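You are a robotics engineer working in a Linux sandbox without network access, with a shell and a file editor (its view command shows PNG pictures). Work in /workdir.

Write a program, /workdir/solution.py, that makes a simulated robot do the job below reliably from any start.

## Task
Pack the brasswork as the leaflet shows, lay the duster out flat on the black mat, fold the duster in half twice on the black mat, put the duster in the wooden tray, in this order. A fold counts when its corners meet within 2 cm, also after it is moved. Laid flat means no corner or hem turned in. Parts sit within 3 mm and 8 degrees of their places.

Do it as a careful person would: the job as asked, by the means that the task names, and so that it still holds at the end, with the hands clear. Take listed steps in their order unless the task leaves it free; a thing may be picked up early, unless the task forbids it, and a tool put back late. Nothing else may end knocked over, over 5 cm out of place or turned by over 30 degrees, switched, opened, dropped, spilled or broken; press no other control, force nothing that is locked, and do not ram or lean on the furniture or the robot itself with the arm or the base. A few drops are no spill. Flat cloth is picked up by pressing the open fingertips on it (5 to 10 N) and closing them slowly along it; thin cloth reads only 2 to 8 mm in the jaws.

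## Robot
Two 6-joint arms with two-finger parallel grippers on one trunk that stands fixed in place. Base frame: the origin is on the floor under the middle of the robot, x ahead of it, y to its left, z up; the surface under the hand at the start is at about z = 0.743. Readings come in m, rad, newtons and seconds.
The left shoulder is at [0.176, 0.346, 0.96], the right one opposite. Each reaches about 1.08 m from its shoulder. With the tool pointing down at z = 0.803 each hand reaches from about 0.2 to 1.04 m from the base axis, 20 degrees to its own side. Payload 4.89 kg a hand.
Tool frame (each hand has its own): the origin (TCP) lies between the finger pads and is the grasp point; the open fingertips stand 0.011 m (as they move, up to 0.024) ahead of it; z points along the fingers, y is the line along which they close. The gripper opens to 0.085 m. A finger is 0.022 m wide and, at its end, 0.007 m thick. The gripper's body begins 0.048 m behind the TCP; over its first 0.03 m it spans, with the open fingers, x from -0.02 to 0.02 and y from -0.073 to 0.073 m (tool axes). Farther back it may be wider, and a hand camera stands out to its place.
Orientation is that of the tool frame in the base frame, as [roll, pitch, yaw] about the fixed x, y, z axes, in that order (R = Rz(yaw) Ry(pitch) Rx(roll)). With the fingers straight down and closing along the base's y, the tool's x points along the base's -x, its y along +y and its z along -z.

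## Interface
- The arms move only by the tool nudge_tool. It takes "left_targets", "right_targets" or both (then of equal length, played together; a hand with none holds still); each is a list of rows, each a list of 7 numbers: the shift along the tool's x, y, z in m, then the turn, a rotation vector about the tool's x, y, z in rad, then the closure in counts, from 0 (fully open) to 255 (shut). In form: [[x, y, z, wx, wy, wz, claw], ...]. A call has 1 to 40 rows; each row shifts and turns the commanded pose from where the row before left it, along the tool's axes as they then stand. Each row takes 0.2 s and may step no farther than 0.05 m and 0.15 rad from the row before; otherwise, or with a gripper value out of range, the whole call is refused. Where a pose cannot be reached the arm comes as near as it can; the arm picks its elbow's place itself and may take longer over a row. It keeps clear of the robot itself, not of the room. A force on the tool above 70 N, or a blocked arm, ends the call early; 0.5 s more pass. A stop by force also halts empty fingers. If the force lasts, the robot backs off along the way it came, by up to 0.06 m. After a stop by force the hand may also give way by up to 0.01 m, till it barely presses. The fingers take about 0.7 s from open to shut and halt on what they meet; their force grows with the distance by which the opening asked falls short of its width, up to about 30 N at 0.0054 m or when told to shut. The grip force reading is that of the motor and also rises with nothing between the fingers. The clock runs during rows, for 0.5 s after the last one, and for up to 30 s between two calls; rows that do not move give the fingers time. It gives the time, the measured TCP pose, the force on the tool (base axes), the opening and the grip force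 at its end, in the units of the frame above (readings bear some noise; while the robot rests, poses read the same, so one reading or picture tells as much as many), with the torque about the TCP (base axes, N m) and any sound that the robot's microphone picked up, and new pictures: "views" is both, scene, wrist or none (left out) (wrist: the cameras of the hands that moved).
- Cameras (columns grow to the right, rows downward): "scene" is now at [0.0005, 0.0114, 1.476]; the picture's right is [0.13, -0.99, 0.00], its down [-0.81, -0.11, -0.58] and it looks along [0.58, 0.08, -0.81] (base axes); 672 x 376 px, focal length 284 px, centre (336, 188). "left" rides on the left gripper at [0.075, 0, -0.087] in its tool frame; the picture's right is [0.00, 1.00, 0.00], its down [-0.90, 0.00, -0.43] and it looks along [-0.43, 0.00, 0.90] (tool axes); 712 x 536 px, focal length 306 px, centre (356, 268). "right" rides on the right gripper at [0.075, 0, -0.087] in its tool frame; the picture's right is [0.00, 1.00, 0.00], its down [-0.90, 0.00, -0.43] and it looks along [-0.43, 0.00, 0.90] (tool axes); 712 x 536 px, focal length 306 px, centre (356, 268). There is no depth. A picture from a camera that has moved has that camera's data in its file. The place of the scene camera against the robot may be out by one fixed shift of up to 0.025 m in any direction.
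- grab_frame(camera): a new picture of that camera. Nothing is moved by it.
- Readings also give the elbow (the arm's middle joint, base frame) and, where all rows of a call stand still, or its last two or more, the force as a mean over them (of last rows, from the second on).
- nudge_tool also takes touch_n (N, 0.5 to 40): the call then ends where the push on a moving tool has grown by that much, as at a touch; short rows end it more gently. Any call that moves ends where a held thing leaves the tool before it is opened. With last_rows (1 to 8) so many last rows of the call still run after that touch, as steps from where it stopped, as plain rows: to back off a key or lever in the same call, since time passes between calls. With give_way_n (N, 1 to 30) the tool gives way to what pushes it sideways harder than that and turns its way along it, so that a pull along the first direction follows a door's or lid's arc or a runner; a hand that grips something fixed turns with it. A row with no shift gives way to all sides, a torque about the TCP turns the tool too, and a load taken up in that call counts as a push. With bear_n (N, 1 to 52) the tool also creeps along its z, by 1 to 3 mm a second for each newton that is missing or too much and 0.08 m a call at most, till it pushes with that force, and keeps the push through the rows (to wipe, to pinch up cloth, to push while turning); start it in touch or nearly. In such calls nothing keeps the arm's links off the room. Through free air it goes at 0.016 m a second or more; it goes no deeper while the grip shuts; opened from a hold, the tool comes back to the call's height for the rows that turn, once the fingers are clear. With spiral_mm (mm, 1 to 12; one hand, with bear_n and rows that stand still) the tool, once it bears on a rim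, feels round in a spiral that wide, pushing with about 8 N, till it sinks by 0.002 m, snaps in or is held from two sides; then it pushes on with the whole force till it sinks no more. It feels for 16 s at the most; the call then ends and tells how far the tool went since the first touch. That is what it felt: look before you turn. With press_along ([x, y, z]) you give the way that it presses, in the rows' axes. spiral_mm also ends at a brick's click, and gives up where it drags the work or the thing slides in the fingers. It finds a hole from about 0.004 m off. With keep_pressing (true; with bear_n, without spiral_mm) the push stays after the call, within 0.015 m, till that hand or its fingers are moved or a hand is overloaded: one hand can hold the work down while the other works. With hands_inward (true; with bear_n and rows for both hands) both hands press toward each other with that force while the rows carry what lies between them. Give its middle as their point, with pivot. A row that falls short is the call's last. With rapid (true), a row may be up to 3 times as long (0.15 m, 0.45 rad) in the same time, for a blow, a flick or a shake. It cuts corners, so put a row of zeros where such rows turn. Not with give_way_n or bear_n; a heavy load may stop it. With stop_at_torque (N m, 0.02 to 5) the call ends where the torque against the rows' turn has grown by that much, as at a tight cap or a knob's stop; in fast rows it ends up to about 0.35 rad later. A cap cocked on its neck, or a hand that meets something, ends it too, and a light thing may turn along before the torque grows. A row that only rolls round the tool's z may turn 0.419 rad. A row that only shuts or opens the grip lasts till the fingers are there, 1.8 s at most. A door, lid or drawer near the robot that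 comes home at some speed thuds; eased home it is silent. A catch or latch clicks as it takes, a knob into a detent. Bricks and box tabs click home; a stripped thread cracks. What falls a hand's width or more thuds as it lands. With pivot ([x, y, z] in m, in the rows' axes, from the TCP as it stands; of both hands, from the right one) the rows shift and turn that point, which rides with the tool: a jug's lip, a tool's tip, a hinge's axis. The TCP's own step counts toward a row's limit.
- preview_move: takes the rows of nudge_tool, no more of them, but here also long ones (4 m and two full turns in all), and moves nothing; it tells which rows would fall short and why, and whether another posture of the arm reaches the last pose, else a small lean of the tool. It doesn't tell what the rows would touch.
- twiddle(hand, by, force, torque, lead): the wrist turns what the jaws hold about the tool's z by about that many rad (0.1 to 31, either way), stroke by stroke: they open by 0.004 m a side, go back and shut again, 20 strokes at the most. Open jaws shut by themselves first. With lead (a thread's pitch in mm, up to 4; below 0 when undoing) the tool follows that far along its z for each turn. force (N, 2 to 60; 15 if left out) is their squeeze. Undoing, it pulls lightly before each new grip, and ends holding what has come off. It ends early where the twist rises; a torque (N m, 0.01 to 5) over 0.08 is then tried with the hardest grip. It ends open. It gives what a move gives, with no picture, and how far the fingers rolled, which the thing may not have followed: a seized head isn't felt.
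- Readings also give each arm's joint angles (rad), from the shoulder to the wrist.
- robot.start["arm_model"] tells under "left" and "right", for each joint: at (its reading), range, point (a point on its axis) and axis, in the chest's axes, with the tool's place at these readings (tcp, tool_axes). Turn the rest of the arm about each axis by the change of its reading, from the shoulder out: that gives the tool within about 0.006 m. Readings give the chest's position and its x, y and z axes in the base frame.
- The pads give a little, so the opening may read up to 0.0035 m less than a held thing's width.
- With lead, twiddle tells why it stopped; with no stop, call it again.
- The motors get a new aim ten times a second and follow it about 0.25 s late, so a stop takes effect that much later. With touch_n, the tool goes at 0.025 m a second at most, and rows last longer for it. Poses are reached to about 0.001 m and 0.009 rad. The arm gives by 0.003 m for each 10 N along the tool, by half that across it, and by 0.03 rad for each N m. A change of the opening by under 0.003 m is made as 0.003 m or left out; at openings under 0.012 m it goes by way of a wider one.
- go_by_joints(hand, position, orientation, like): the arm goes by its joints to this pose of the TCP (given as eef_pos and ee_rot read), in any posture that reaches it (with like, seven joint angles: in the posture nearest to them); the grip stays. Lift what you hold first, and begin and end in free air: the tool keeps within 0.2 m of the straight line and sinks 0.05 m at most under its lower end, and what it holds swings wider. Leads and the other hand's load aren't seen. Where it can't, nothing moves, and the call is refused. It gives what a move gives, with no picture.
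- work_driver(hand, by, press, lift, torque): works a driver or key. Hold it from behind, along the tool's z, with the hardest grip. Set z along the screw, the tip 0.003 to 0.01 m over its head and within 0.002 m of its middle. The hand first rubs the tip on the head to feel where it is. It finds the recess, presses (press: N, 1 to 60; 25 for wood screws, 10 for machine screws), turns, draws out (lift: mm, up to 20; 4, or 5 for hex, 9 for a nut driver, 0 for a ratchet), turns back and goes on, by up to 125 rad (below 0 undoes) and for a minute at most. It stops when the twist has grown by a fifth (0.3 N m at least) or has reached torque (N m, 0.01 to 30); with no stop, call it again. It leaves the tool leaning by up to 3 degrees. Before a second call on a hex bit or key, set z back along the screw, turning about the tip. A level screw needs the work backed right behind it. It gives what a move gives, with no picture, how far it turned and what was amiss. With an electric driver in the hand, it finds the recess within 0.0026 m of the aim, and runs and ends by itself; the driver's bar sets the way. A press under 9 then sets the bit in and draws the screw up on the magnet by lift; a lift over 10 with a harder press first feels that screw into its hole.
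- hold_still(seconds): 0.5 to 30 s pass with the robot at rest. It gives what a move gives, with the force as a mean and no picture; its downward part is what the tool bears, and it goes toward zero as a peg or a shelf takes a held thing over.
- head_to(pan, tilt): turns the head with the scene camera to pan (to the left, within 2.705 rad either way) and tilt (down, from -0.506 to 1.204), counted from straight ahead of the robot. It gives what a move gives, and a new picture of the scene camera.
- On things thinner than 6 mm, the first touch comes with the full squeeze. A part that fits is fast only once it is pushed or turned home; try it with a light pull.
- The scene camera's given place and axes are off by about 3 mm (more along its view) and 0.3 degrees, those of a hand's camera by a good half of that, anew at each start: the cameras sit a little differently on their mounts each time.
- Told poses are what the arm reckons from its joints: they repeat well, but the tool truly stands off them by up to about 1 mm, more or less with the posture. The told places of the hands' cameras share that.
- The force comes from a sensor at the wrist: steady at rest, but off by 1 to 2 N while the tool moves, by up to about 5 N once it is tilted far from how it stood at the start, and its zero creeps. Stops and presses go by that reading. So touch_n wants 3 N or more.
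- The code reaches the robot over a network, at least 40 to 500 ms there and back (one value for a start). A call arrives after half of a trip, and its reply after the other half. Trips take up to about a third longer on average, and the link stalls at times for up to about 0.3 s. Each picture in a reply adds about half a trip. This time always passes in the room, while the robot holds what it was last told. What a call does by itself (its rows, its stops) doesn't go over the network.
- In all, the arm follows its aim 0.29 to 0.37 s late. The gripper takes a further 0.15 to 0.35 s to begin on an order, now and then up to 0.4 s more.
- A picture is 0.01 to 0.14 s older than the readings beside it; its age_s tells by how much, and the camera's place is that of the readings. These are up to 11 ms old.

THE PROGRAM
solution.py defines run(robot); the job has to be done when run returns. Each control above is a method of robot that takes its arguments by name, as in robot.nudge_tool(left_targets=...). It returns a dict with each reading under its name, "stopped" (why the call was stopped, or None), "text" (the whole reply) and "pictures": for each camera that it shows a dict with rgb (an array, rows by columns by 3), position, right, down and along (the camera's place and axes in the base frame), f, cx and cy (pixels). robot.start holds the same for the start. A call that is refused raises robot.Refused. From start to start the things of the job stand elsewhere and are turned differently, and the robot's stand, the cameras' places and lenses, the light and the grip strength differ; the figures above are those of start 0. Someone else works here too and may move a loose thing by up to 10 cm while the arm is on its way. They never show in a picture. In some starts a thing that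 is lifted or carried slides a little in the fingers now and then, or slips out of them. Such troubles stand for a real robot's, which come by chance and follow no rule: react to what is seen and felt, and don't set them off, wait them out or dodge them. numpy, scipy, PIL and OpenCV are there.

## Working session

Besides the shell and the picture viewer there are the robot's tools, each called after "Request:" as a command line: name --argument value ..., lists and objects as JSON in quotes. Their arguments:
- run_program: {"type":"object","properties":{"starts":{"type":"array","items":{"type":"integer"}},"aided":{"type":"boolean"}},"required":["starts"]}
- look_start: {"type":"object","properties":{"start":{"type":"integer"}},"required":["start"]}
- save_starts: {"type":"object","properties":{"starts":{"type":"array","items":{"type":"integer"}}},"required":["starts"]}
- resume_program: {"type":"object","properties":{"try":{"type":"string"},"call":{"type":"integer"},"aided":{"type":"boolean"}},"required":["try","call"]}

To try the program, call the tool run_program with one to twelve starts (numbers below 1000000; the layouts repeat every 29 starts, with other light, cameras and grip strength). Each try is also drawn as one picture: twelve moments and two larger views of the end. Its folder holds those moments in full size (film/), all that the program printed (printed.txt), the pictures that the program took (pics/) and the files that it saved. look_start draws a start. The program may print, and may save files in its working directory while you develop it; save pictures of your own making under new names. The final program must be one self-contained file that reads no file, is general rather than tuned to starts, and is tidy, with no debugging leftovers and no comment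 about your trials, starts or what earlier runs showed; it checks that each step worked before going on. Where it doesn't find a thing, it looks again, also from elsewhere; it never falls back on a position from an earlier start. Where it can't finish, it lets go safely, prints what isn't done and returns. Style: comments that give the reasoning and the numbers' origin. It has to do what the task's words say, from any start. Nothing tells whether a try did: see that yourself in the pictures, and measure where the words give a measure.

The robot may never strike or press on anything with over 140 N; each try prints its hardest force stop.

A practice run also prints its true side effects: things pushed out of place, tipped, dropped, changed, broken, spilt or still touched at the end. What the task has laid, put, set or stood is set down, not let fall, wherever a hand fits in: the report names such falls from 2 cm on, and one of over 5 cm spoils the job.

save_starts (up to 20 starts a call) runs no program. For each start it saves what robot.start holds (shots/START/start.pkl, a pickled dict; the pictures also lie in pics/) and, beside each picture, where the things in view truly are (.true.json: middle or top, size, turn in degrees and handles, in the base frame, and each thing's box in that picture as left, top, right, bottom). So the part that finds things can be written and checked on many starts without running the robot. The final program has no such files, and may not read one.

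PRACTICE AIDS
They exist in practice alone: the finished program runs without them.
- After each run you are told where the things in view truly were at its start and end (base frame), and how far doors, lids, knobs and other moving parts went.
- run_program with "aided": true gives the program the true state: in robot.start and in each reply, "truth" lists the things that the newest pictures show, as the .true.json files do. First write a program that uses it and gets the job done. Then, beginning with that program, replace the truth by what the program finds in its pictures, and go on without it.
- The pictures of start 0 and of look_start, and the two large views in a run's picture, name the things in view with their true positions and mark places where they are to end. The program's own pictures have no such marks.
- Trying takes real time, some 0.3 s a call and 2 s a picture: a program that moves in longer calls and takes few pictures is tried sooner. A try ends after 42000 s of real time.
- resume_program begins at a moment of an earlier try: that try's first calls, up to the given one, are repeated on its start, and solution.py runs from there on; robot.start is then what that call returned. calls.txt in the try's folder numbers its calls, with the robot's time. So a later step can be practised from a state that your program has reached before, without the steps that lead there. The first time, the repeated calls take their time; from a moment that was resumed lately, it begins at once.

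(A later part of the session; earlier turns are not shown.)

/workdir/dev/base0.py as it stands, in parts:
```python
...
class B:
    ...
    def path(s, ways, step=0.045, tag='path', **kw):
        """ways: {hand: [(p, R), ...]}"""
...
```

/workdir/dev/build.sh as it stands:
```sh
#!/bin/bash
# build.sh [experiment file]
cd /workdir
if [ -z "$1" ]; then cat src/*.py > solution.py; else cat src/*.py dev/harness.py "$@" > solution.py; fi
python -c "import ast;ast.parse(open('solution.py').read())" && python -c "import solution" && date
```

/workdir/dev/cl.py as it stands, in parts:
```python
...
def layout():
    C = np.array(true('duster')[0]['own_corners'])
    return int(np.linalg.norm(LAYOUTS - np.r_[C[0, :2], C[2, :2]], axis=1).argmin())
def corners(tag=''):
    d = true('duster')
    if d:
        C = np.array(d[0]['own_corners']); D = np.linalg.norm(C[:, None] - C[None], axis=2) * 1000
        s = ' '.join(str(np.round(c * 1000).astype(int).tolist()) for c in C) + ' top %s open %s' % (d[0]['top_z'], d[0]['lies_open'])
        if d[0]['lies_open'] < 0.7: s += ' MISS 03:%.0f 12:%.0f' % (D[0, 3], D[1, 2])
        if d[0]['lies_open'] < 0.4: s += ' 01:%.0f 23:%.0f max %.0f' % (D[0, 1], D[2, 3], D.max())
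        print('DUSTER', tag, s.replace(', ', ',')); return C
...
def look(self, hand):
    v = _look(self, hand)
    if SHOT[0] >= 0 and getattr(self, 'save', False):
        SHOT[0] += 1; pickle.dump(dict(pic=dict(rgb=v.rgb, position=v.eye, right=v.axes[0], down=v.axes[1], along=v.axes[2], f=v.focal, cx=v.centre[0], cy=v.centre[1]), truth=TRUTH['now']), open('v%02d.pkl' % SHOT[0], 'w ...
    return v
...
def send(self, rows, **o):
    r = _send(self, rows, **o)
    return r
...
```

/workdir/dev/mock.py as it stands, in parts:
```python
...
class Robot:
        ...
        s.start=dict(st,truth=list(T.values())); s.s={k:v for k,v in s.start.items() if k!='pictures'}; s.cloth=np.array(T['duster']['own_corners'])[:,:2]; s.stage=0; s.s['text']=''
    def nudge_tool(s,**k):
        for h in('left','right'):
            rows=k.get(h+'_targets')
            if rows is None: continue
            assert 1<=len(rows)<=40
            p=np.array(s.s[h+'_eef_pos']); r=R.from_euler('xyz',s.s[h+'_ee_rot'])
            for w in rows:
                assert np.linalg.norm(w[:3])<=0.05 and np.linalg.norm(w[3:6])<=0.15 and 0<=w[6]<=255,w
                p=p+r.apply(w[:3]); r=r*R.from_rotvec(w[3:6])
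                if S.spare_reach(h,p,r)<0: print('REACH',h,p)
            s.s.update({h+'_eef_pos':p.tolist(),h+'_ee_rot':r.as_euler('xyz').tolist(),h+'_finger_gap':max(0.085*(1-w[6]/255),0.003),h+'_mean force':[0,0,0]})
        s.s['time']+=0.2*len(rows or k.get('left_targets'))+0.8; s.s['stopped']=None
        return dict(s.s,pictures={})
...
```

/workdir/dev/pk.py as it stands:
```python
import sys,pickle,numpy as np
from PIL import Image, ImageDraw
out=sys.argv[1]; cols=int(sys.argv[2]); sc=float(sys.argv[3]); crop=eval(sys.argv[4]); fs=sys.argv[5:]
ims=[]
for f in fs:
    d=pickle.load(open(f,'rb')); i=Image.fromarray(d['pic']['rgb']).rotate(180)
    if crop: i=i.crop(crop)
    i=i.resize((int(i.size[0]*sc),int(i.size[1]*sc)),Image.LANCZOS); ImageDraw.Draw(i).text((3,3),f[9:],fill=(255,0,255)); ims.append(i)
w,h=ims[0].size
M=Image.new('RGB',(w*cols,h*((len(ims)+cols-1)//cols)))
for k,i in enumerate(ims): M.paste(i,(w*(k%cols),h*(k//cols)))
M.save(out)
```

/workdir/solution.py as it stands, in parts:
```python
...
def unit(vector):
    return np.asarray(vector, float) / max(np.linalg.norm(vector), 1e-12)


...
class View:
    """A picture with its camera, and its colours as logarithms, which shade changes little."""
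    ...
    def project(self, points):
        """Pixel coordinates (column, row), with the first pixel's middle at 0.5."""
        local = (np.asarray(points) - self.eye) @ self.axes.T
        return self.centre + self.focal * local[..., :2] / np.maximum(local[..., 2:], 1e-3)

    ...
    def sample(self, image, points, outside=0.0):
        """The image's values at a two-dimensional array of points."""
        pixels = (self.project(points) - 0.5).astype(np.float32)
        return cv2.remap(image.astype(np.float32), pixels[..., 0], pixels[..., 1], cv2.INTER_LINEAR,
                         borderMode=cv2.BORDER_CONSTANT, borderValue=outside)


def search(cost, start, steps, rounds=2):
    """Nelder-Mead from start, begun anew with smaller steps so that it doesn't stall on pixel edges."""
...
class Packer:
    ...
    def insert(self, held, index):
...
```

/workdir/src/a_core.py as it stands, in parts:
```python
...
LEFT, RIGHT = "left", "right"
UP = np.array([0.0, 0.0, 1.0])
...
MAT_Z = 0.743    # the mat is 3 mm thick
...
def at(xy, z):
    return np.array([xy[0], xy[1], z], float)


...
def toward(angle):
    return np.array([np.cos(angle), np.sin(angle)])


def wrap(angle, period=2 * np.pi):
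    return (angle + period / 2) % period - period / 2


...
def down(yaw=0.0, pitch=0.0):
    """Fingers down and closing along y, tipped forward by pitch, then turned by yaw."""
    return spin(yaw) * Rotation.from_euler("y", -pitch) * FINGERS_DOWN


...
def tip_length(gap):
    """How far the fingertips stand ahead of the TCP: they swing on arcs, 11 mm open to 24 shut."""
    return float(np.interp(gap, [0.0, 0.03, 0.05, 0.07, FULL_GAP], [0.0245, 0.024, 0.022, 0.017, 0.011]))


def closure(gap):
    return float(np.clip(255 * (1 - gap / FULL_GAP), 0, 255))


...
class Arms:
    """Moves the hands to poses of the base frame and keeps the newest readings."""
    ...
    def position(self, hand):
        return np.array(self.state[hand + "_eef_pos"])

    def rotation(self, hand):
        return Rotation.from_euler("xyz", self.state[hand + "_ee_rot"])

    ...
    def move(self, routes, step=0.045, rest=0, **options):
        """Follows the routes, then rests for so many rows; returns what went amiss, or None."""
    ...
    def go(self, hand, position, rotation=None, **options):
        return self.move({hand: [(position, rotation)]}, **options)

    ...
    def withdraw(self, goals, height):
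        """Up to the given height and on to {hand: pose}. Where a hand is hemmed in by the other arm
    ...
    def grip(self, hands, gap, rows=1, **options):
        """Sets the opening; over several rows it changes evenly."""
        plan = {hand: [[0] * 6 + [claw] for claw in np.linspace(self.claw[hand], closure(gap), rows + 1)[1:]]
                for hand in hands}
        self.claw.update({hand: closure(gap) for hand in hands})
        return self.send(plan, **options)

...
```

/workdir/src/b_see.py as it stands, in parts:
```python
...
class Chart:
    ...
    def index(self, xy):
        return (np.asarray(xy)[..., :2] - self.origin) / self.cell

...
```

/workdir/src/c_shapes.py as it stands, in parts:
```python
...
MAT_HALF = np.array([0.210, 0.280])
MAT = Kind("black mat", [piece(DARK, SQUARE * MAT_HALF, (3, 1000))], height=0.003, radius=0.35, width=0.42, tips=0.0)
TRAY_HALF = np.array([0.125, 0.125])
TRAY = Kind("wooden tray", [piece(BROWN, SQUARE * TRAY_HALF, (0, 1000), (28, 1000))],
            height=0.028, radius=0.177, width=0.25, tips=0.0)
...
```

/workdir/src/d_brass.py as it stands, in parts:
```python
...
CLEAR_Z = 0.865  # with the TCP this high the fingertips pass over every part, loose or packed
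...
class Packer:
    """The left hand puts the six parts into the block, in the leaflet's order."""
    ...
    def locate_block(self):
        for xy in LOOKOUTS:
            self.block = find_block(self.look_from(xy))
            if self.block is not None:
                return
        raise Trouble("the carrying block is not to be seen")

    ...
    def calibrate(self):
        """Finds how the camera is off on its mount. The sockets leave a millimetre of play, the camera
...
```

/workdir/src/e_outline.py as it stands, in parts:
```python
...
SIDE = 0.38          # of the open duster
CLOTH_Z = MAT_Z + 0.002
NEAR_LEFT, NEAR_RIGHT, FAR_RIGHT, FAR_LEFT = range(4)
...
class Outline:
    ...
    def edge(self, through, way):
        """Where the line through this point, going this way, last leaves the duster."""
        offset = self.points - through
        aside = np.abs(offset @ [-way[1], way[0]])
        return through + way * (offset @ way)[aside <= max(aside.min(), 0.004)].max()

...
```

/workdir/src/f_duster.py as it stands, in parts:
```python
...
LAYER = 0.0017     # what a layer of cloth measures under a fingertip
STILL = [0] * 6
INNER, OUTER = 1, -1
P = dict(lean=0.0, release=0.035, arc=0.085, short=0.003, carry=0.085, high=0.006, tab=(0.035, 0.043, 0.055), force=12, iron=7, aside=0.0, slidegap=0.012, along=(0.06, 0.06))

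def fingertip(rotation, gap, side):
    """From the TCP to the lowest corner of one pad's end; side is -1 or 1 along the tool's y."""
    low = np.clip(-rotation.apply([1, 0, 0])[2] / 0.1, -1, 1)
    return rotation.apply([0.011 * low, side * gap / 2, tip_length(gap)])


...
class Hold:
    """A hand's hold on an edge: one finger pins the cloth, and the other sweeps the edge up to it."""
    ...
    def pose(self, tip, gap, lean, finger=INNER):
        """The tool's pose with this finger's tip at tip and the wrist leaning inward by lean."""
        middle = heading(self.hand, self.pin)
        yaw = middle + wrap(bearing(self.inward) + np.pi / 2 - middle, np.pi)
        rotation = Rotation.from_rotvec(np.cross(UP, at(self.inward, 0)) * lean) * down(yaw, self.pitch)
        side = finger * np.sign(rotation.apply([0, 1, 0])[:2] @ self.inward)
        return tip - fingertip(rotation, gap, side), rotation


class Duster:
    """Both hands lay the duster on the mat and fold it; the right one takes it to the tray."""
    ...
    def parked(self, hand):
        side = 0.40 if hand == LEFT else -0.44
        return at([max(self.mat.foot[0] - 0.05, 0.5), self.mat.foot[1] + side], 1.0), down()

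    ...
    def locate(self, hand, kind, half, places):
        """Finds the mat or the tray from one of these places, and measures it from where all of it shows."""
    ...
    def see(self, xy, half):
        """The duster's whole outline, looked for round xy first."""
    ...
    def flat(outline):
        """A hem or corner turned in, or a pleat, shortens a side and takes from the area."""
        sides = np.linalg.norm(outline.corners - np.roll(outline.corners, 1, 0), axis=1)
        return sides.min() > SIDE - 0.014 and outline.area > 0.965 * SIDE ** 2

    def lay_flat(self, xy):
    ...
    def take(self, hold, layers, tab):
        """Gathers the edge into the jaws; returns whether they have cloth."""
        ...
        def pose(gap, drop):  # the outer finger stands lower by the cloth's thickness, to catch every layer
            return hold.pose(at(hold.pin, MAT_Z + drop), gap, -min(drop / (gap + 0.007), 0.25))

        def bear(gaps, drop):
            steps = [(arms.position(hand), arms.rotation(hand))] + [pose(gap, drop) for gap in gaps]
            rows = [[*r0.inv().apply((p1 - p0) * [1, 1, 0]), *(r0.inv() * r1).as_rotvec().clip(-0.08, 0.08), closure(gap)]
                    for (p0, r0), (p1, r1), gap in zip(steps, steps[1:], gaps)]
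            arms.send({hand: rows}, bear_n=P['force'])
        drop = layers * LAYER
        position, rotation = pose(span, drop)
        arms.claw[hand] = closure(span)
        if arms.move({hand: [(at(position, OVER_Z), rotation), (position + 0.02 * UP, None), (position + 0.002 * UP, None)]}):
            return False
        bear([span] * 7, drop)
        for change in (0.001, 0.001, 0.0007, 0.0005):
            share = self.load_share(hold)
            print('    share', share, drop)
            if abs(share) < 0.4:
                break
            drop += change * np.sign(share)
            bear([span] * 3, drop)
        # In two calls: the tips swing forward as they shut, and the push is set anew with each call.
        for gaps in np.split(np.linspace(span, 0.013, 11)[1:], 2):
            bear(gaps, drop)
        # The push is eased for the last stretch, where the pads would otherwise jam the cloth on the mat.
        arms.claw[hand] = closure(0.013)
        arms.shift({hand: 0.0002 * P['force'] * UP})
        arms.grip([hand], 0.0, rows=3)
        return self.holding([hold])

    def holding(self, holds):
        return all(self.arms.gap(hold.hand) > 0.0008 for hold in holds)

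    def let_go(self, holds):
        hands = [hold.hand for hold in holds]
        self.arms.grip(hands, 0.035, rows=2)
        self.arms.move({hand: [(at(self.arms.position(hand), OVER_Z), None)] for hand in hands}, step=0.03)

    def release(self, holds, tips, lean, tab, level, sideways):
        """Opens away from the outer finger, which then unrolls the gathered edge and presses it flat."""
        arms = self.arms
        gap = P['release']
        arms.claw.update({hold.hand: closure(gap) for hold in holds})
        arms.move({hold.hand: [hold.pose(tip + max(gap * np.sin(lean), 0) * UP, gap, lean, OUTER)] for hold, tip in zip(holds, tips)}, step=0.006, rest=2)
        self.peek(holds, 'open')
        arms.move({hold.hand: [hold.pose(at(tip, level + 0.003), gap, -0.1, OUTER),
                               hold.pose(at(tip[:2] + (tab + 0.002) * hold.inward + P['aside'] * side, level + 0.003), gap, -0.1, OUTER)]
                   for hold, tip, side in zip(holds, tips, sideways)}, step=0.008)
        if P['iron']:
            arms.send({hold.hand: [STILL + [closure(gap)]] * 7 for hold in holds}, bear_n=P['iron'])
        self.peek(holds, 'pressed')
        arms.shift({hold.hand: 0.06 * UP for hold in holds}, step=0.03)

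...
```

```bash
cd /workdir; python dev/pk.py /tmp/a.png 4 0.7 "(100,100,612,536)" runs/020_start20/v{19,20,21,22,23,24}.pkl runs/020_start16/v{22,24,26,28,30,31}.pkl; ls runs/020_start16 runs/020_start16/film
```

```text
runs/020_start16:
calls.txt
film
film.png
log.txt
pics
printed.txt
solution.py
v01.pkl
v02.pkl
v03.pkl
v04.pkl
v05.pkl
v06.pkl
v07.pkl
v08.pkl
v09.pkl
v10.pkl
v11.pkl
v12.pkl
v13.pkl
v14.pkl
v15.pkl
v16.pkl
v17.pkl
v18.pkl
v19.pkl
v20.pkl
v21.pkl
v22.pkl
v23.pkl
v24.pkl
v25.pkl
v26.pkl
v27.pkl
v28.pkl
v29.pkl

runs/020_start16/film:
00_0s.png
01_16s.png
02_37s.png
03_55s.png
04_73s.png
05_93s.png
06_108s.png
07_135s.png
08_160s.png
09_187s.png
10_222s.png
11_248s.pngTraceback (most recent call last):
  File "/workdir/dev/pk.py", line 6, in <module>
    d=pickle.load(open(f,'rb')); i=Image.fromarray(d['pic']['rgb']).rotate(180)
                  ~~~~^^^^^^^^
FileNotFoundError: [Errno 2] No such file or directory: 'runs/020_start16/v30.pkl'
```

View /tmp/a.png

```text
The path /tmp/a.png does not exist. Please provide a valid path.
```

```bash
cd /workdir; grep -E '^DUSTER|^SEE' runs/020_start16/log.txt | tail -12 | cut -c1-150; python dev/pk.py /tmp/a.png 4 0.6 "None" runs/020_start20/v{19,20,21,22,23,24}.pkl runs/020_start16/v{19,21,22,23,24,28}.pkl
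```

```text
DUSTER pressed v16 [392,148,744] [395,-234,744] [388,-230,745] [394,144,746] top 0.76 open 0.52 MISS 03:5 12:8
SEE v17 [392,149] [387,-233] [584,-253] [580,146] area 0.519 yaw -0.02
DUSTER  [392,148,744] [395,-234,744] [387,-230,745] [395,144,746] top 0.76 open 0.52 MISS 03:5 12:9
DUSTER taken v19 [392,148,744] [428,-218,744] [411,-220,760] [396,144,746] top 0.786 open 0.48 MISS 03:6 12:23
DUSTER lifted v21 [392,148,744] [423,-141,808] [408,-142,817] [396,144,746] top 0.848 open 0.38 MISS 03:6 12:18 01:298 23:295 max 299
DUSTER carried v23 [392,148,744] [422,89,751] [405,96,756] [396,144,746] top 0.797 open 0.25 MISS 03:6 12:19 01:67 23:50 max 67
DUSTER open v25 [392,148,744] [420,138,760] [411,157,746] [396,144,746] top 0.791 open 0.25 MISS 03:6 12:25 01:34 23:20 max 34
DUSTER pressed v27 [392,148,744] [419,158,749] [407,160,744] [396,144,746] top 0.786 open 0.26 MISS 03:6 12:13 01:29 23:20 max 29
SEE v28 [391,148] [384,-32] [588,-20] [564,174] area 0.264 yaw 0.07
DUSTER  [392,148,744] [414,155,752] [406,160,744] [396,144,746] top 0.783 open 0.27 MISS 03:6 12:12 01:24 23:19 max 24
SEE v29 [422,-312] [424,-492] [623,-487] [634,-304] area 0.268 yaw 0.01
DUSTER  [419,-314,746] [448,-315,754] [438,-302,751] [424,-321,748] top 0.779 open 0.27 MISS 03:9 12:17 01:30 23:24 max 30
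```

View /tmp/a.png

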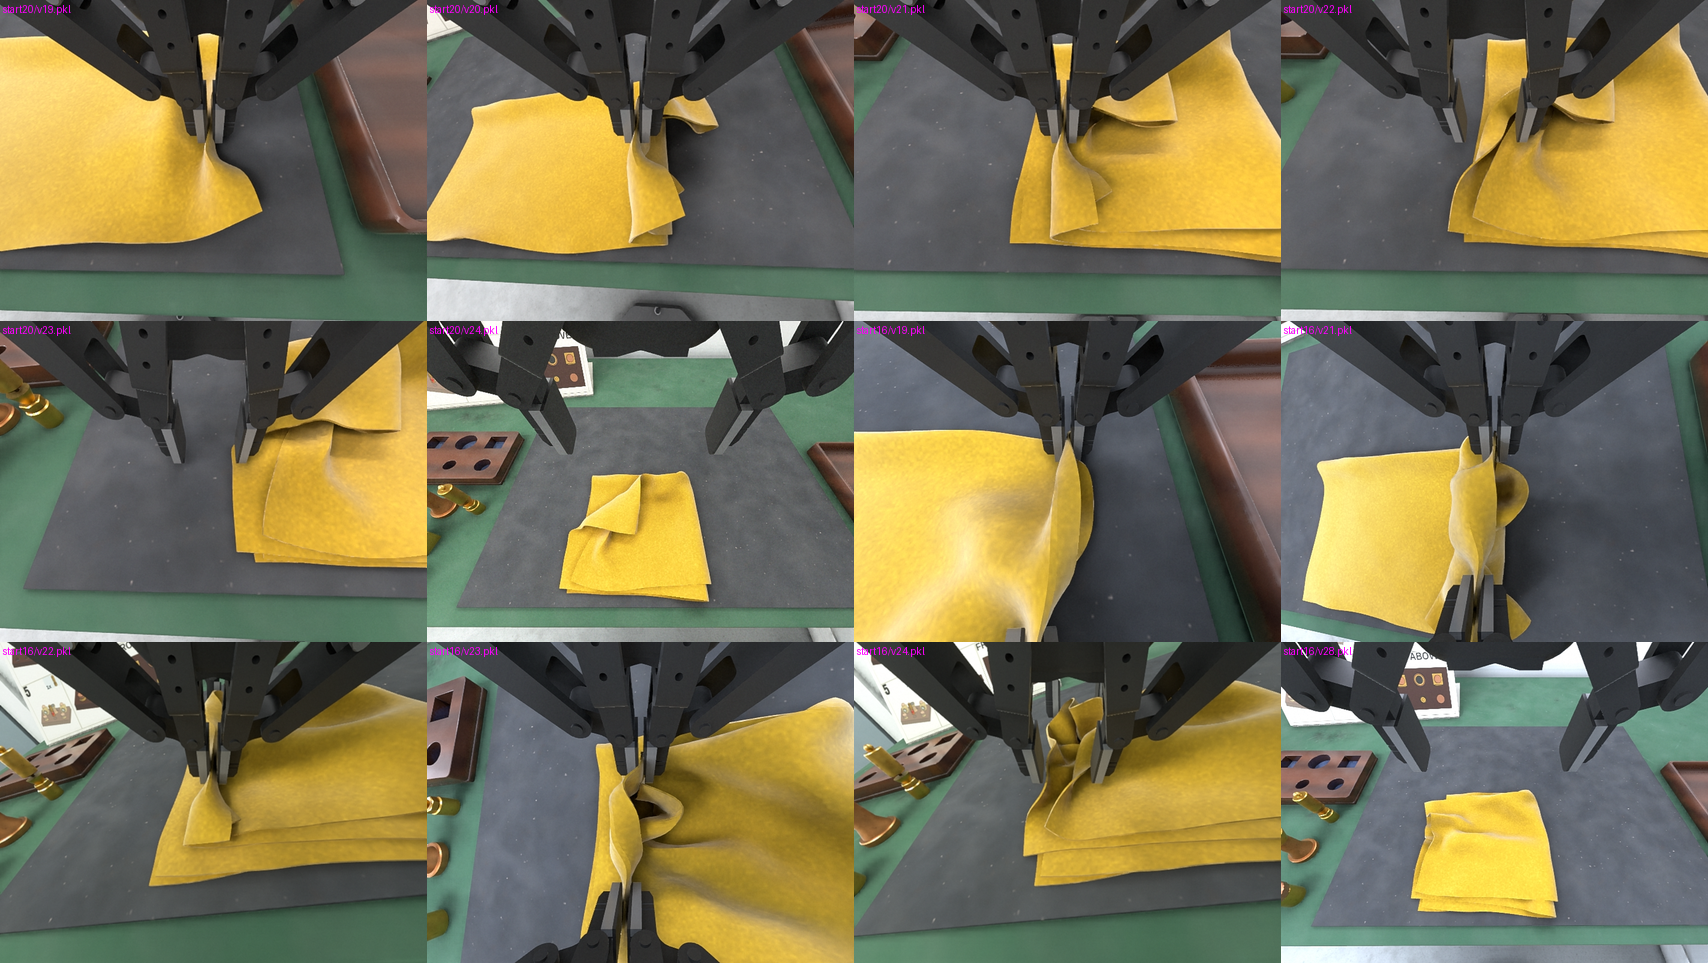

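```bash
cd /workdir; for d in runs/019_* runs/020_*; do grep -H -B4 -A2 'STOP' $d/log.txt | grep -v 'left the tool' | grep -A2 -B4 -E 'STOP' | cut -c6-220 | sed 's/nudge_tool//; s/log.txt//' ; done | head -90
```

```text
019_start19/-  #40 preview_move  PREVIEW every row is in reach
019_start19/-  #41   L[15] [0.4725 0.0962 0.7798] F[-0.8, -0.8, -0.4] gap 0.0116 R[15] [0.7984 0.0979 0.7802] F[-1.0, -0.4, 0.3] gap 0.0116 t=67.1
019_start19/-  #42   L[5] [0.4721 0.0961 0.7721] F[-0.7, -0.5, -0.5] gap 0.0116 R[5] [0.7981 0.0973 0.7722] F[-0.6, -0.1, 0.8] gap 0.0116 t=68.8
019_start19/-  #43  {'bear_n': 7, 'press_along': [0.29552020666133966, 0.0, 0.9553364891256061]} L[3] [0.4711 0.0966 0.7711] F[1.3, -1.6, 0.3] gap 0.0112 R[3] [0.7984 0.0969 0.7694] F[-0.1, -1.1, 4.
019_start19/:  #44  {'bear_n': 7, 'press_along': [0.29552020666133966, 0.0, 0.9553364891256061]} L[6] [0.4709 0.0987 0.7725] F[0.4, -0.6, 3.3] gap 0.0112 R[6] [0.7985 0.0992 0.7694] F[-1.1, 1.9, 3.6
019_start19/-  #45   L[2] [0.4715 0.0984 0.8375] F[-0.8, -0.6, -0.7] gap 0.0116 R[2] [0.7989 0.0977 0.8397] F[-0.5, -0.1, -0.6] gap 0.0116 t=72.2
019_start19/-SLID True {'l': [-0.2, 0.21, 0.96], 'r': [-0.28, 0.11, 0.96]}
019_start20/-SLIDE {'l': ([0.468, 0.119], [0.463, 0.173]), 'r': ([0.793, 0.107], [0.788, 0.168])} () {}
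019_start20/-  #62 preview_move  PREVIEW every row is in reach
019_start20/-  #63   L[15] [0.4704 0.1171 0.7796] F[-0.3, 0.9, -0.8] gap 0.0116 R[15] [0.796  0.1062 0.7786] F[-0.1, 0.1, -0.4] gap 0.0119 t=99.4
019_start20/-  #64   L[5] [0.4691 0.1166 0.7711] F[-0.4, 0.3, -0.8] gap 0.0116 R[5] [0.7949 0.1049 0.7713] F[1.1, 0.3, 0.3] gap 0.0124 t=101.2
019_start20/:  #65  {'bear_n': 7, 'press_along': [0.29552020666133966, 0.0, 0.9553364891256061]} L[3] [0.4686 0.1171 0.7706] F[0.0, 0.6, 1.9] gap 0.0116 R[3] [0.7952 0.1052 0.771 ] F[-0.7, -0.9, 2.0
019_start20/-  #66  {'bear_n': 7, 'press_along': [0.29552020666133966, 0.0, 0.9553364891256061]} L[5] [0.4661 0.1691 0.7704] F[-0.8, -6.1, 7.4] gap 0.0119 R[5] [0.7923 0.1646 0.7701] F[1.0, -4.5, 6.
019_start20/-  #67   L[2] [0.4654 0.1708 0.8373] F[-0.6, -0.1, -1.6] gap 0.0116 R[2] [0.7922 0.1664 0.8353] F[-0.1, 0.5, -1.5] gap 0.0119 t=106.4
019_start5/-    share -0.7537990493705279 0.0013999999999999998
019_start5/-  #93  {'bear_n': 20} R[3] [ 0.4722 -0.1184  0.7646] F[-2.0, -2.1, 19.7] gap 0.0507 t=170.8
019_start5/-    share -0.11179249920378896 0.0006999999999999998
019_start5/-  #94  {'bear_n': 20} R[7] [ 0.4721 -0.105   0.768 ] F[1.2, 0.9, 20.1] gap 0.0245 t=173.1
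019_start5/:  #95  {'bear_n': 20} R[7] [ 0.4706 -0.0997  0.7692] F[1.9, -0.2, 5.0] gap 0.0037 t=175.4 STOP: stopped in row 7 (right hand): the force on the tool passed its limit at 114 N (the readin
019_start5/-  #96   R[2] [ 0.4709 -0.0993  0.7692] F[-0.2, 0.7, 3.0] gap 0.0051 t=181.9
019_start5/-TAKE True 
019_start9/-    share -0.7456941216663263 0.0024
019_start9/-  #73  {'bear_n': 14} R[3] [ 0.3299 -0.1173  0.7637] F[2.6, 0.3, 15.3] gap 0.0560 t=126.7
019_start9/-    share 0.01381633692716581 0.0013999999999999998
019_start9/-  #74  {'bear_n': 14} R[7] [ 0.3288 -0.1053  0.7674] F[2.5, -0.2, 14.7] gap 0.0276 t=128.9
019_start9/:  #75  {'bear_n': 14} R[7] [ 0.3273 -0.0986  0.7708] F[2.1, 0.0, 3.4] gap 0.0036 t=130.9 STOP: stopped in row 7 (right hand): the force on the tool passed its limit at 99 N (the readings
019_start9/-  #76   R[2] [ 0.3281 -0.098   0.7685] F[-0.3, -1.0, 3.7] gap 0.0048 t=137.3
019_start9/-TAKE True 
020_start20/-SLIDE {'l': ([0.468, 0.117], [0.461, 0.174]), 'r': ([0.796, 0.112], [0.789, 0.169])} () {}
020_start20/-  #40 preview_move  PREVIEW every row is in reach
020_start20/-  #41   L[15] [0.469  0.116  0.7786] F[0.2, 1.0, -1.2] gap 0.0116 R[15] [0.7966 0.113  0.7799] F[-0.1, -0.1, -0.9] gap 0.0124 t=66.4
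020_start20/-  #42   L[5] [0.4672 0.1181 0.7722] F[-1.5, 0.8, -1.5] gap 0.0116 R[5] [0.7952 0.1131 0.7722] F[0.0, 0.3, -0.9] gap 0.0124 t=68.2
020_start20/:  #43  {'bear_n': 7, 'press_along': [0.43496553411123023, 0.0, 0.900447102352677]} L[3] [0.4662 0.1194 0.7709] F[-0.3, 0.8, 0.0] gap 0.0116 R[3] [0.7952 0.1132 0.7715] F[0.0, -0.8, -0.6
020_start20/-  #44  {'bear_n': 7, 'press_along': [0.43496553411123023, 0.0, 0.900447102352677]} L[4] [0.4611 0.1718 0.7706] F[-0.2, -5.3, 7.6] gap 0.0119 R[4] [0.7896 0.1702 0.7707] F[1.1, -0.9, 6.8
020_start20/-  #45   L[2] [0.4605 0.1731 0.8369] F[-0.3, 0.5, -2.2] gap 0.0116 R[2] [0.7895 0.1698 0.8347] F[0.3, -0.2, -1.6] gap 0.0124 t=73.8
020_start26/-    share -0.8915890984831505 0.0034
020_start26/-  #85  {'bear_n': 12} R[3] [ 0.3214 -0.1233  0.7656] F[-1.4, -2.4, 12.6] gap 0.0484 t=143.9
020_start26/-    share -0.2819669058426153 0.0024
020_start26/-  #86  {'bear_n': 12} R[5] [ 0.3213 -0.117   0.7679] F[-1.2, -5.1, 13.6] gap 0.0293 t=145.6
020_start26/:  #87  {'bear_n': 12} R[5] [ 0.3211 -0.1088  0.7716] F[-1.8, -1.5, 0.4] gap 0.0096 t=147.6 STOP: stopped in row 5 (right hand): the force on the tool passed its limit at 92 N (the readi
020_start26/-  #88   R[1] [ 0.3224 -0.1078  0.7715] F[-0.5, 0.1, -0.4] gap 0.0123 t=149.2
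020_start26/-  #89   R[3] [ 0.3224 -0.1077  0.7715] F[-0.3, 0.2, -0.6] gap 0.0023 t=152.2
020_start4/-    share -0.05114277766943657 0.0013999999999999998
020_start4/-  #80  {'bear_n': 12} R[5] [ 0.4261 -0.1169  0.767 ] F[0.4, -4.3, 14.0] gap 0.0323 t=130.5
020_start4/-  #81  {'bear_n': 12} R[5] [ 0.4242 -0.108   0.7681] F[2.7, -6.2, -1.0] gap 0.0122 t=132.2
020_start4/-  #82   R[1] [ 0.4232 -0.1074  0.7685] F[-9.8, -2.8, 11.7] gap 0.0122 t=133.2
020_start4/:  #83   R[3] [ 0.4232 -0.1078  0.7697] F[-0.3, -0.5, 1.4] gap 0.0084 t=134.2 STOP: stopped in row 1 (right hand): the force on the tool passed its limit at 80 N (the readings are from af
020_start4/-TAKE True 
020_start4/-  #84 grab_frame {'camera': 'right'}
```

```bash
cd /workdir; cat > dev/t5.py <<'E'
import sys,re,pickle,numpy as np,cv2
sys.path.insert(0,'/workdir')
import solution as S
from PIL import Image, ImageDraw
ims=[]
for D in sys.argv[1:]:
    L=[l for l in open(D+'/log.txt').read().split('\n') if l.startswith(('SEE','DUSTER lifted'))]
    for k,l in enumerate(L):
        if l.startswith('DUSTER'):
            C=np.array([eval(x) for x in re.findall(r'\[[-\d,]+\]',L[k-1])])/1000
            n=int(re.search(r'v(\d+)',l).group(1)); T=np.array([eval(x) for x in re.findall(r'\[[-\d,]+\]',l)])
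            first=np.linalg.norm(C[1]-C[2])>0.3
            single = (not first) and D.endswith(('t20','t4','t10'))
            out=[]
            for j,(m,c) in enumerate(((n-1+single,2 if first else 1),(n,3 if first else 2))[:2-single]):
                v=S.View(pickle.load(open(f'{D}/v{m:02d}.pkl','rb'))['pic'])
                o=C[c]; inw=S.unit(C[(c+1)%4]-o),S.unit(C[(c-1)%4]-o)
                g=np.linspace(0.01,0.04,7); pts=o+g[:,None,None]*inw[0]+g[None,:,None]*inw[1]
                P=np.dstack([pts,np.full((7,7),0.745)])
                y=v.sample(v.yellow,P).mean(); out.append(round(float(y),2))
                if len(ims)<18 and D.endswith(('t26','t7','t16','t2')) :
                    im=v.rgb.copy()
                    for p in v.project(P.reshape(-1,3)): cv2.circle(im,tuple(int(x) for x in p),2,(255,0,0),-1)
                    ims.append(Image.fromarray(im).rotate(180).resize((400,301)))
            print(D[5:],'fold',2-first,out,T[1:3,2])
M=Image.new('RGB',(1600,301*((len(ims)+3)//4)))
for k,i in enumerate(ims): M.paste(i,(400*(k%4),301*(k//4)))
M.save('/tmp/a.png')
E
python dev/t5.py runs/020_*
```

```text
020_start1 fold 1 [0.0, 0.0] [746 809]
020_start1 fold 2 [0.0, 0.0] [807 811]
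020_start10 fold 1 [0.0, 0.0] [744 781]
020_start10 fold 2 [0.0] [825 825]
020_start15 fold 1 [0.0, 0.0] [744 818]
020_start15 fold 2 [0.0, 0.0] [810 822]
020_start16 fold 1 [0.0, 0.0] [744 801]
020_start16 fold 2 [0.0, 0.0] [808 817]
020_start2 fold 1 [0.0, 0.0] [744 805]
020_start2 fold 2 [0.0, 0.0] [817 827]
020_start20 fold 1 [0.0, 0.0] [744 790]
020_start20 fold 2 [0.0] [814 819]
020_start23 fold 1 [0.0, 0.0] [744 805]
020_start23 fold 2 [0.0, 0.0] [821 829]
020_start24 fold 1 [0.0, 0.0] [744 805]
020_start24 fold 2 [0.0, 0.0] [816 811]
020_start26 fold 1 [0.0, 0.0] [746 810]
020_start26 fold 2 [0.4, 0.0] [756 810]
020_start4 fold 1 [0.0, 0.0] [744 792]
020_start4 fold 2 [0.0] [744 799]
020_start6 fold 1 [0.0, 0.0] [745 810]
020_start6 fold 2 [0.0, 0.0] [808 812]
020_start7 fold 1 [0.0, 0.0] [747 808]
020_start7 fold 2 [0.08, 0.0] [744 807]
```

View /tmp/a.png

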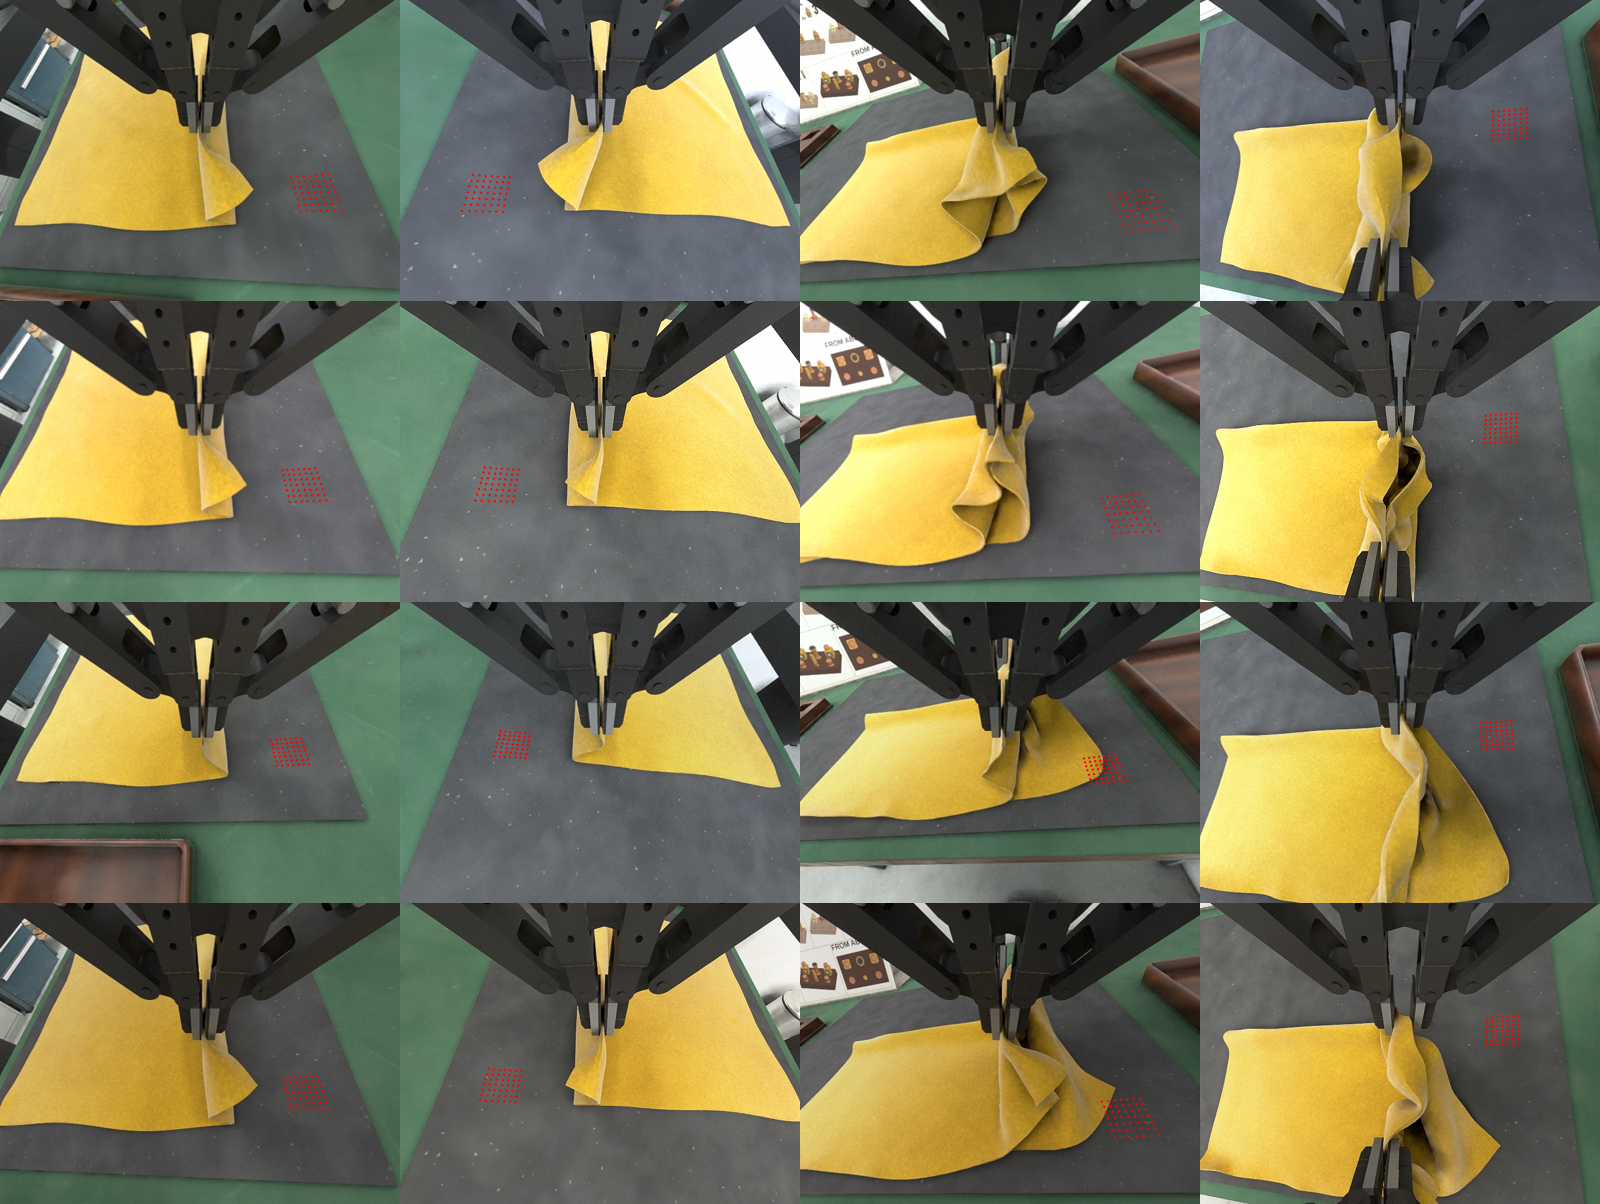

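```bash
cd /workdir; cat > dev/t5.py <<'E'
import sys,re,pickle,numpy as np,cv2
sys.path.insert(0,'/workdir')
import solution as S
for D in sys.argv[1:]:
    L=[l for l in open(D+'/log.txt').read().split('\n') if l.startswith(('SEE','DUSTER lifted'))]
    out=[]
    for k,l in enumerate(L):
        if l.startswith('DUSTER'):
            C=np.array([eval(x) for x in re.findall(r'\[[-\d,]+\]',L[k-1])])/1000
            n=int(re.search(r'v(\d+)',l).group(1)); T=np.array([eval(x) for x in re.findall(r'\[[-\d,]+\]',l)])
            first=np.linalg.norm(C[1]-C[2])>0.3
            single = (not first) and D.endswith(('020_start20','020_start4','020_start10'))
            for j,(m,c,t,o2) in enumerate(((n-1+single,*((2,1,3) if first else (1,0,2))),(n,*((3,0,2) if first else (2,3,1))))[:2-single]):
                v=S.View(pickle.load(open(f'{D}/v{m:02d}.pkl','rb'))['pic'])
                o=C[c]; a,b=S.unit(C[t]-o),S.unit(C[o2]-o)
                g=np.arange(0,0.12,0.002); h=np.arange(-0.01,0.12,0.002); pts=o+g[:,None,None]*a+h[None,:,None]*b
                y=v.sample(v.yellow,np.dstack([pts,np.full(pts.shape[:2],0.745)])).sum(1)>3
                out.append(int(g[np.argmax(y)]*1000) if y.any() else 120)
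            out.append((T[2:] if first else T[1:3])[:,2].tolist())
    print(D[5:],out)
E
python dev/t5.py runs/020_* runs/019_*
```

```text
020_start1 [88, 90, [809, 809], 114, 110, [807, 811]]
020_start10 [48, 50, [781, 770], 74, [825, 825]]
020_start15 [94, 86, [818, 806], 90, 114, [810, 822]]
020_start16 [78, 64, [801, 799], 94, 100, [808, 817]]
020_start2 [78, 86, [805, 807], 104, 94, [817, 827]]
020_start20 [42, 66, [790, 805], 58, [814, 819]]
020_start23 [76, 78, [805, 813], 90, 108, [821, 829]]
020_start24 [86, 90, [805, 806], 76, 78, [816, 811]]
020_start26 [92, 90, [810, 810], 22, 36, [756, 810]]
020_start4 [44, 78, [792, 807], 50, [744, 799]]
020_start6 [88, 92, [810, 808], 108, 112, [808, 812]]
020_start7 [68, 86, [808, 814], 28, 52, [744, 807]]
019_start0 [98, 88, [805, 806], 104, 106, [805, 818]]
019_start11 [104, 92, [804, 804], 104, 114, [811, 817]]
019_start15 [102, 98, [807, 806], 106, 110, [806, 814]]
019_start18 [104, 88, [802, 803], 98, 116, [809, 812]]
019_start19 [98, 100, [807, 804], 98, 104, [808, 842]]
019_start20 [98, 92, [804, 805], 108, 92, [810, 823]]
019_start22 [106, 98, [804, 804], 98, 92, [808, 820]]
019_start23 []
019_start26 []
019_start3 [96, 92, [807, 805], 102, 114, [810, 834]]
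019_start5 [102, 88, [804, 801], 102, 98, [811, 813]]
019_start9 [98, 92, [804, 807], 92, 108, [810, 823]]
```

```bash
cd /workdir; python - <<'E'
import re
s=open('src/f_duster.py').read()
s=s.replace("""P = dict(lean=0.0, release=0.035, arc=0.085, short=0.003, carry=0.085, high=0.006, tab=(0.035, 0.043, 0.055), force=12, iron=7, aside=0.0, slidegap=0.012, along=(0.06, 0.06))""",
"""P = dict(lean=(0.0, 0.0), release=0.035, arc=0.085, short=(0.003, -0.003), carry=0.11, high=0.006, tab=(0.035, 0.043, 0.055), force=12, iron=7, slidegap=0.012, along=(0.07, 0.06),
         shift=((0.005, -0.005), (0.0, 0.0)), right=0.018)""")
s=s.replace("""        return tip - fingertip(rotation, gap, side), rotation
""","""        return at(tip - rotation.apply([0, side * gap / 2, tip_length(gap)]), tip[2] - fingertip(rotation, gap, side)[2]), rotation
""")
s=s.replace("""            arms.send({hand: rows}, bear_n=P['force'])
""","""            return "force" not in (arms.send({hand: rows}, bear_n=P['force']) or "")
""")
s=s.replace("""        bear([span] * 7, drop)
""","""        if not bear([span] * 7, drop):
            return False
""")
s=s.replace("""            print('    share', share, drop)
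""","")
s=s.replace("""        for gaps in np.split(np.linspace(span, 0.013, 11)[1:], 2):
            bear(gaps, drop)
""","""        if not all(bear(gaps, drop) for gaps in np.split(np.linspace(span, 0.013, 11)[1:], 2)):
            return False
""")
s=s.replace("""        arms.grip([hand], 0.0, rows=3)
        return self.holding([hold])
""","""        return "force" not in (arms.grip([hand], 0.0, rows=3) or "") and self.holding([hold])
""")
i=s.index("    def release(self"); 
s=s[:i]+'''    def release(self, holds, tips, lean, tab, level, finger):
        """Opens away from this finger, which then unrolls the gathered edge and presses it flat."""
        arms = self.arms
        gap = P['release']
        arms.claw.update({hold.hand: closure(gap) for hold in holds})
        arms.move({hold.hand: [hold.pose(tip + max(-finger * gap * np.sin(lean), 0) * UP, gap, lean, finger)] for hold, tip in zip(holds, tips)}, step=0.006, rest=2)
        arms.move({hold.hand: [hold.pose(at(tip, level + 0.003), gap, 0.1 * finger, finger),
                               hold.pose(at(tip[:2] - finger * (tab + 0.002) * hold.inward, level + 0.003), gap, 0.1 * finger, finger)]
                   for hold, tip in zip(holds, tips)}, step=0.008)
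        if finger == OUTER:
            arms.send({hold.hand: [STILL + [closure(gap)]] * 7 for hold in holds}, bear_n=P['iron'])
        arms.shift({hold.hand: 0.06 * UP for hold in holds}, step=0.03)

    def put_back(self, holds, tab, layers):
        """Lays the held edge down where it was taken."""
        tips = [at(hold.pin, MAT_Z + 0.004 * layers) for hold in holds]
        self.arms.move({hold.hand: [hold.pose(tip, 0.0, -0.1)] for hold, tip in zip(holds, tips)}, step=0.015)
        self.release(holds, tips, 0.0, tab, MAT_Z + (layers - 1) * LAYER, INNER)

    def left_behind(self, hold, corner, along):
        """Whether cloth still lies within 45 mm of where this corner's edge was: a layer was missed."""
        view = self.arms.look(hold.hand)
        deep, aside = np.meshgrid(np.arange(0, 0.045, 0.002), np.arange(0, 0.12, 0.002))
        points = corner + deep[..., None] * hold.inward + aside[..., None] * along
        return view.sample(view.yellow, np.dstack([points, np.full(deep.shape, CLOTH_Z)])).sum() > 20

    def peek(self, holds, tag):
        pass

    def fold(self, outline, pairs, layers):
        """Carries two corners over to two others: {hand: (from, to)}."""
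        arms = self.arms
        holds, ends = [], []
        tab, lean = P['tab'][layers - 1], P['lean'][layers - 1]
        (a, a2), (b, b2) = (outline.corners[list(pair)] for pair in pairs.values())
        inward = unit(a2 + b2 - a - b)
        close = layers == 2
        for hand, corner, other, target, other_target, shift in zip(pairs, (a, b), (b, a), (a2, b2), (b2, a2), P['shift'][layers - 1]):
            along = P['along'][layers - 1] if hand == RIGHT or not close else 0.025
            pin = outline.edge(corner + along * unit(other - corner), -inward) + tab * inward
            holds.append(Hold(hand, pin, inward, 0.0))
            ends.append(target + (along + shift) * unit(other_target - target) - inward * ((pin - corner) @ inward + P['short'][layers - 1]))
        for count, hold in enumerate(holds):
            if not self.take(hold, layers, tab):
                arms.go(hold.hand, at(arms.position(hold.hand), arms.position(hold.hand)[2] + 0.002))
                self.put_back(holds[:count + 1], tab, layers)
                return False
            if close and hold is holds[0]:
                hold.pitch = 0.45 + 3 * (P['along'][1] - 0.035)
                arms.move({hold.hand: [hold.pose(at(hold.pin, MAT_Z + 0.008), 0.0, -0.25)]}, step=0.01)
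        self.peek(holds, 'taken')
        level = MAT_Z + 0.004 * layers
        low = level + P['high']
        if close:
            holds[0].pitch, holds[1].pitch = 0.26 + 2 * (P['along'][1] - 0.028), -0.2 - 2 * (P['along'][1] - 0.028)

        def route(hold, end):
            return [hold.pose(at(hold.pin + share * (end - hold.pin), MAT_Z + share * (low - MAT_Z) + 0.005 * (share < 1) + P['arc'] * np.sin(np.pi * share)), 0.0,
                              -0.25 + share * (lean + 0.25)) for share in np.linspace(0, 1, 9)[1:]]
        routes = {hold.hand: route(hold, end) for hold, end in zip(holds, ends)}
        arms.move({hand: own[:2] for hand, own in routes.items()}, step=0.018)
        if not self.holding(holds) or (close and self.left_behind(holds[0], a, unit(b - a))):
            arms.move({hand: own[:1] for hand, own in routes.items()}, step=0.018)
            self.put_back(holds, tab, layers)
            return False
        arms.move({hand: own[2:] for hand, own in routes.items()}, step=0.018)
        self.peek(holds, 'carried')
        self.release(holds, [at(end, low) for end in ends], lean, tab, level, OUTER)
        return True

    def stow(self, outline):
        """Draws the folded duster by its thick edge over the rim and lays it in the middle of the tray."""
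        arms = self.arms
        tab = P['tab'][2]
        middle = outline.corners[[NEAR_RIGHT, FAR_RIGHT]].mean(0)
        inward = unit(outline.centre - middle)
        hold = Hold(RIGHT, outline.edge(middle, -inward) + tab * inward, inward, 0.0)
        arms.withdraw({LEFT: self.parked(LEFT)}, CLEAR_Z)
        if not self.take(hold, 4, tab):
            self.let_go([hold])
            return False
        self.peek([hold], 'taken')
        back = toward(np.pi / 2 + wrap(self.tray.yaw, np.pi / 2))
        end = self.tray.foot[:2] - back * (SIDE / 4 - tab + P['right'])
        there = Hold(RIGHT, end, back, 0.0)
        height = P['carry']
        tip = at(end, CLOTH_Z + 0.015)
        arms.move({RIGHT: [hold.pose(at(hold.pin - height * inward, CLOTH_Z + height), 0.0, -0.3),
                           there.pose(at(end + height * back, CLOTH_Z + height), 0.0, -0.1), there.pose(tip, 0.0, 0.0)]}, step=0.018)
        held = self.holding([hold])
        self.peek([hold], 'carried')
        self.let_go([there])
        return held
'''
open('src/f_duster.py','w').write(s)
E
cat > dev/e5.py <<'E'

@logged
def run(robot):
    n = layout()
    V = [dict(), dict(lean=(-0.3, -0.3), short=(0.008, 0.003), shift=((0.005, -0.005), (-0.008, 0.0))),
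         dict(lean=(0.0, -0.3), short=(0.003, 0.003), along=(0.075, 0.045), shift=((0.005, -0.005), (-0.004, 0.0)), tab=(0.035, 0.043, 0.045)),
         dict(lean=(-0.3, -0.3), short=(0.008, 0.003), along=(0.065, 0.07), shift=((0.005, -0.005), (-0.008, 0.0)), tab=(0.035, 0.043, 0.045))][n % 4]
    P.update(V)
    print('layout', n, 'V', n % 4)
    arms = Arms(robot)
    arms.go(RIGHT, [0.55, -0.35, 1.0], down())
    p = Packer(arms); p.locate_block(); p.calibrate()
    arms.save = True
    d = Duster(arms)
    d.mat = d.locate(LEFT, MAT, MAT_HALF, [p.block.foot[:2] - [0.035, 0.395]])
    d.tray = d.locate(RIGHT, TRAY, TRAY_HALF, [d.mat.foot[:2] + [-0.05, -0.42]])
    o = d.lay_flat(d.mat.foot[:2] + [0.22, -0.4])
    print('FLAT')
    for _ in range(3):
        if d.fold(o, {RIGHT: (FAR_RIGHT, NEAR_RIGHT), LEFT: (FAR_LEFT, NEAR_LEFT)}, 1): break
        o = d.see(o.centre, 0.25)
    else: return
    o = d.see(o.centre - [0.095, 0], 0.17)
    print('FOLD1')
    for _ in range(3):
        if d.fold(o, {RIGHT: (NEAR_RIGHT, NEAR_LEFT), LEFT: (FAR_RIGHT, FAR_LEFT)}, 2): break
        o = d.see(o.centre, 0.17)
    else: return
    o = d.see(o.centre + [0, 0.095], 0.14)
    print('FOLD2')
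    d.tray = d.locate(RIGHT, TRAY, TRAY_HALF, [d.tray.foot[:2]])
    d.stow(o)
    o = d.see(d.tray.foot[:2], 0.14)
    print('DONE', d.tray.foot)
E
dev/build.sh dev/cl.py dev/e5.py; python dev/mock.py 1;  python dev/mock.py 26; grep -E 'FOLD|TAKE|STOW' /tmp/mock/log.txt
```

```text
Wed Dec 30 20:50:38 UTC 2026
t=225.8
t=269.4
TAKE True 
TAKE True 
FOLD True 
FOLD1
TAKE True 
TAKE True 
FOLD False 
TAKE True 
TAKE True 
FOLD False 
TAKE True 
TAKE True 
FOLD False 
```

```bash
cd /workdir; sed -i 's/^after(.fold.,fo)/_lb=S.Duster.left_behind; S.Duster.left_behind=lambda *a: _lb(*a) and False\n&/' dev/mock.py; python dev/mock.py 3; grep -E 'FOLD|TAKE|STOW' /tmp/mock/log.txt | tr '\n' ' '
```

```text
DONE [ 0.5587 -0.458   0.74  ]
t=202.4
TAKE True  TAKE True  FOLD True  FOLD1 TAKE True  TAKE True  FOLD True  FOLD2 TAKE True  STOW True  
```

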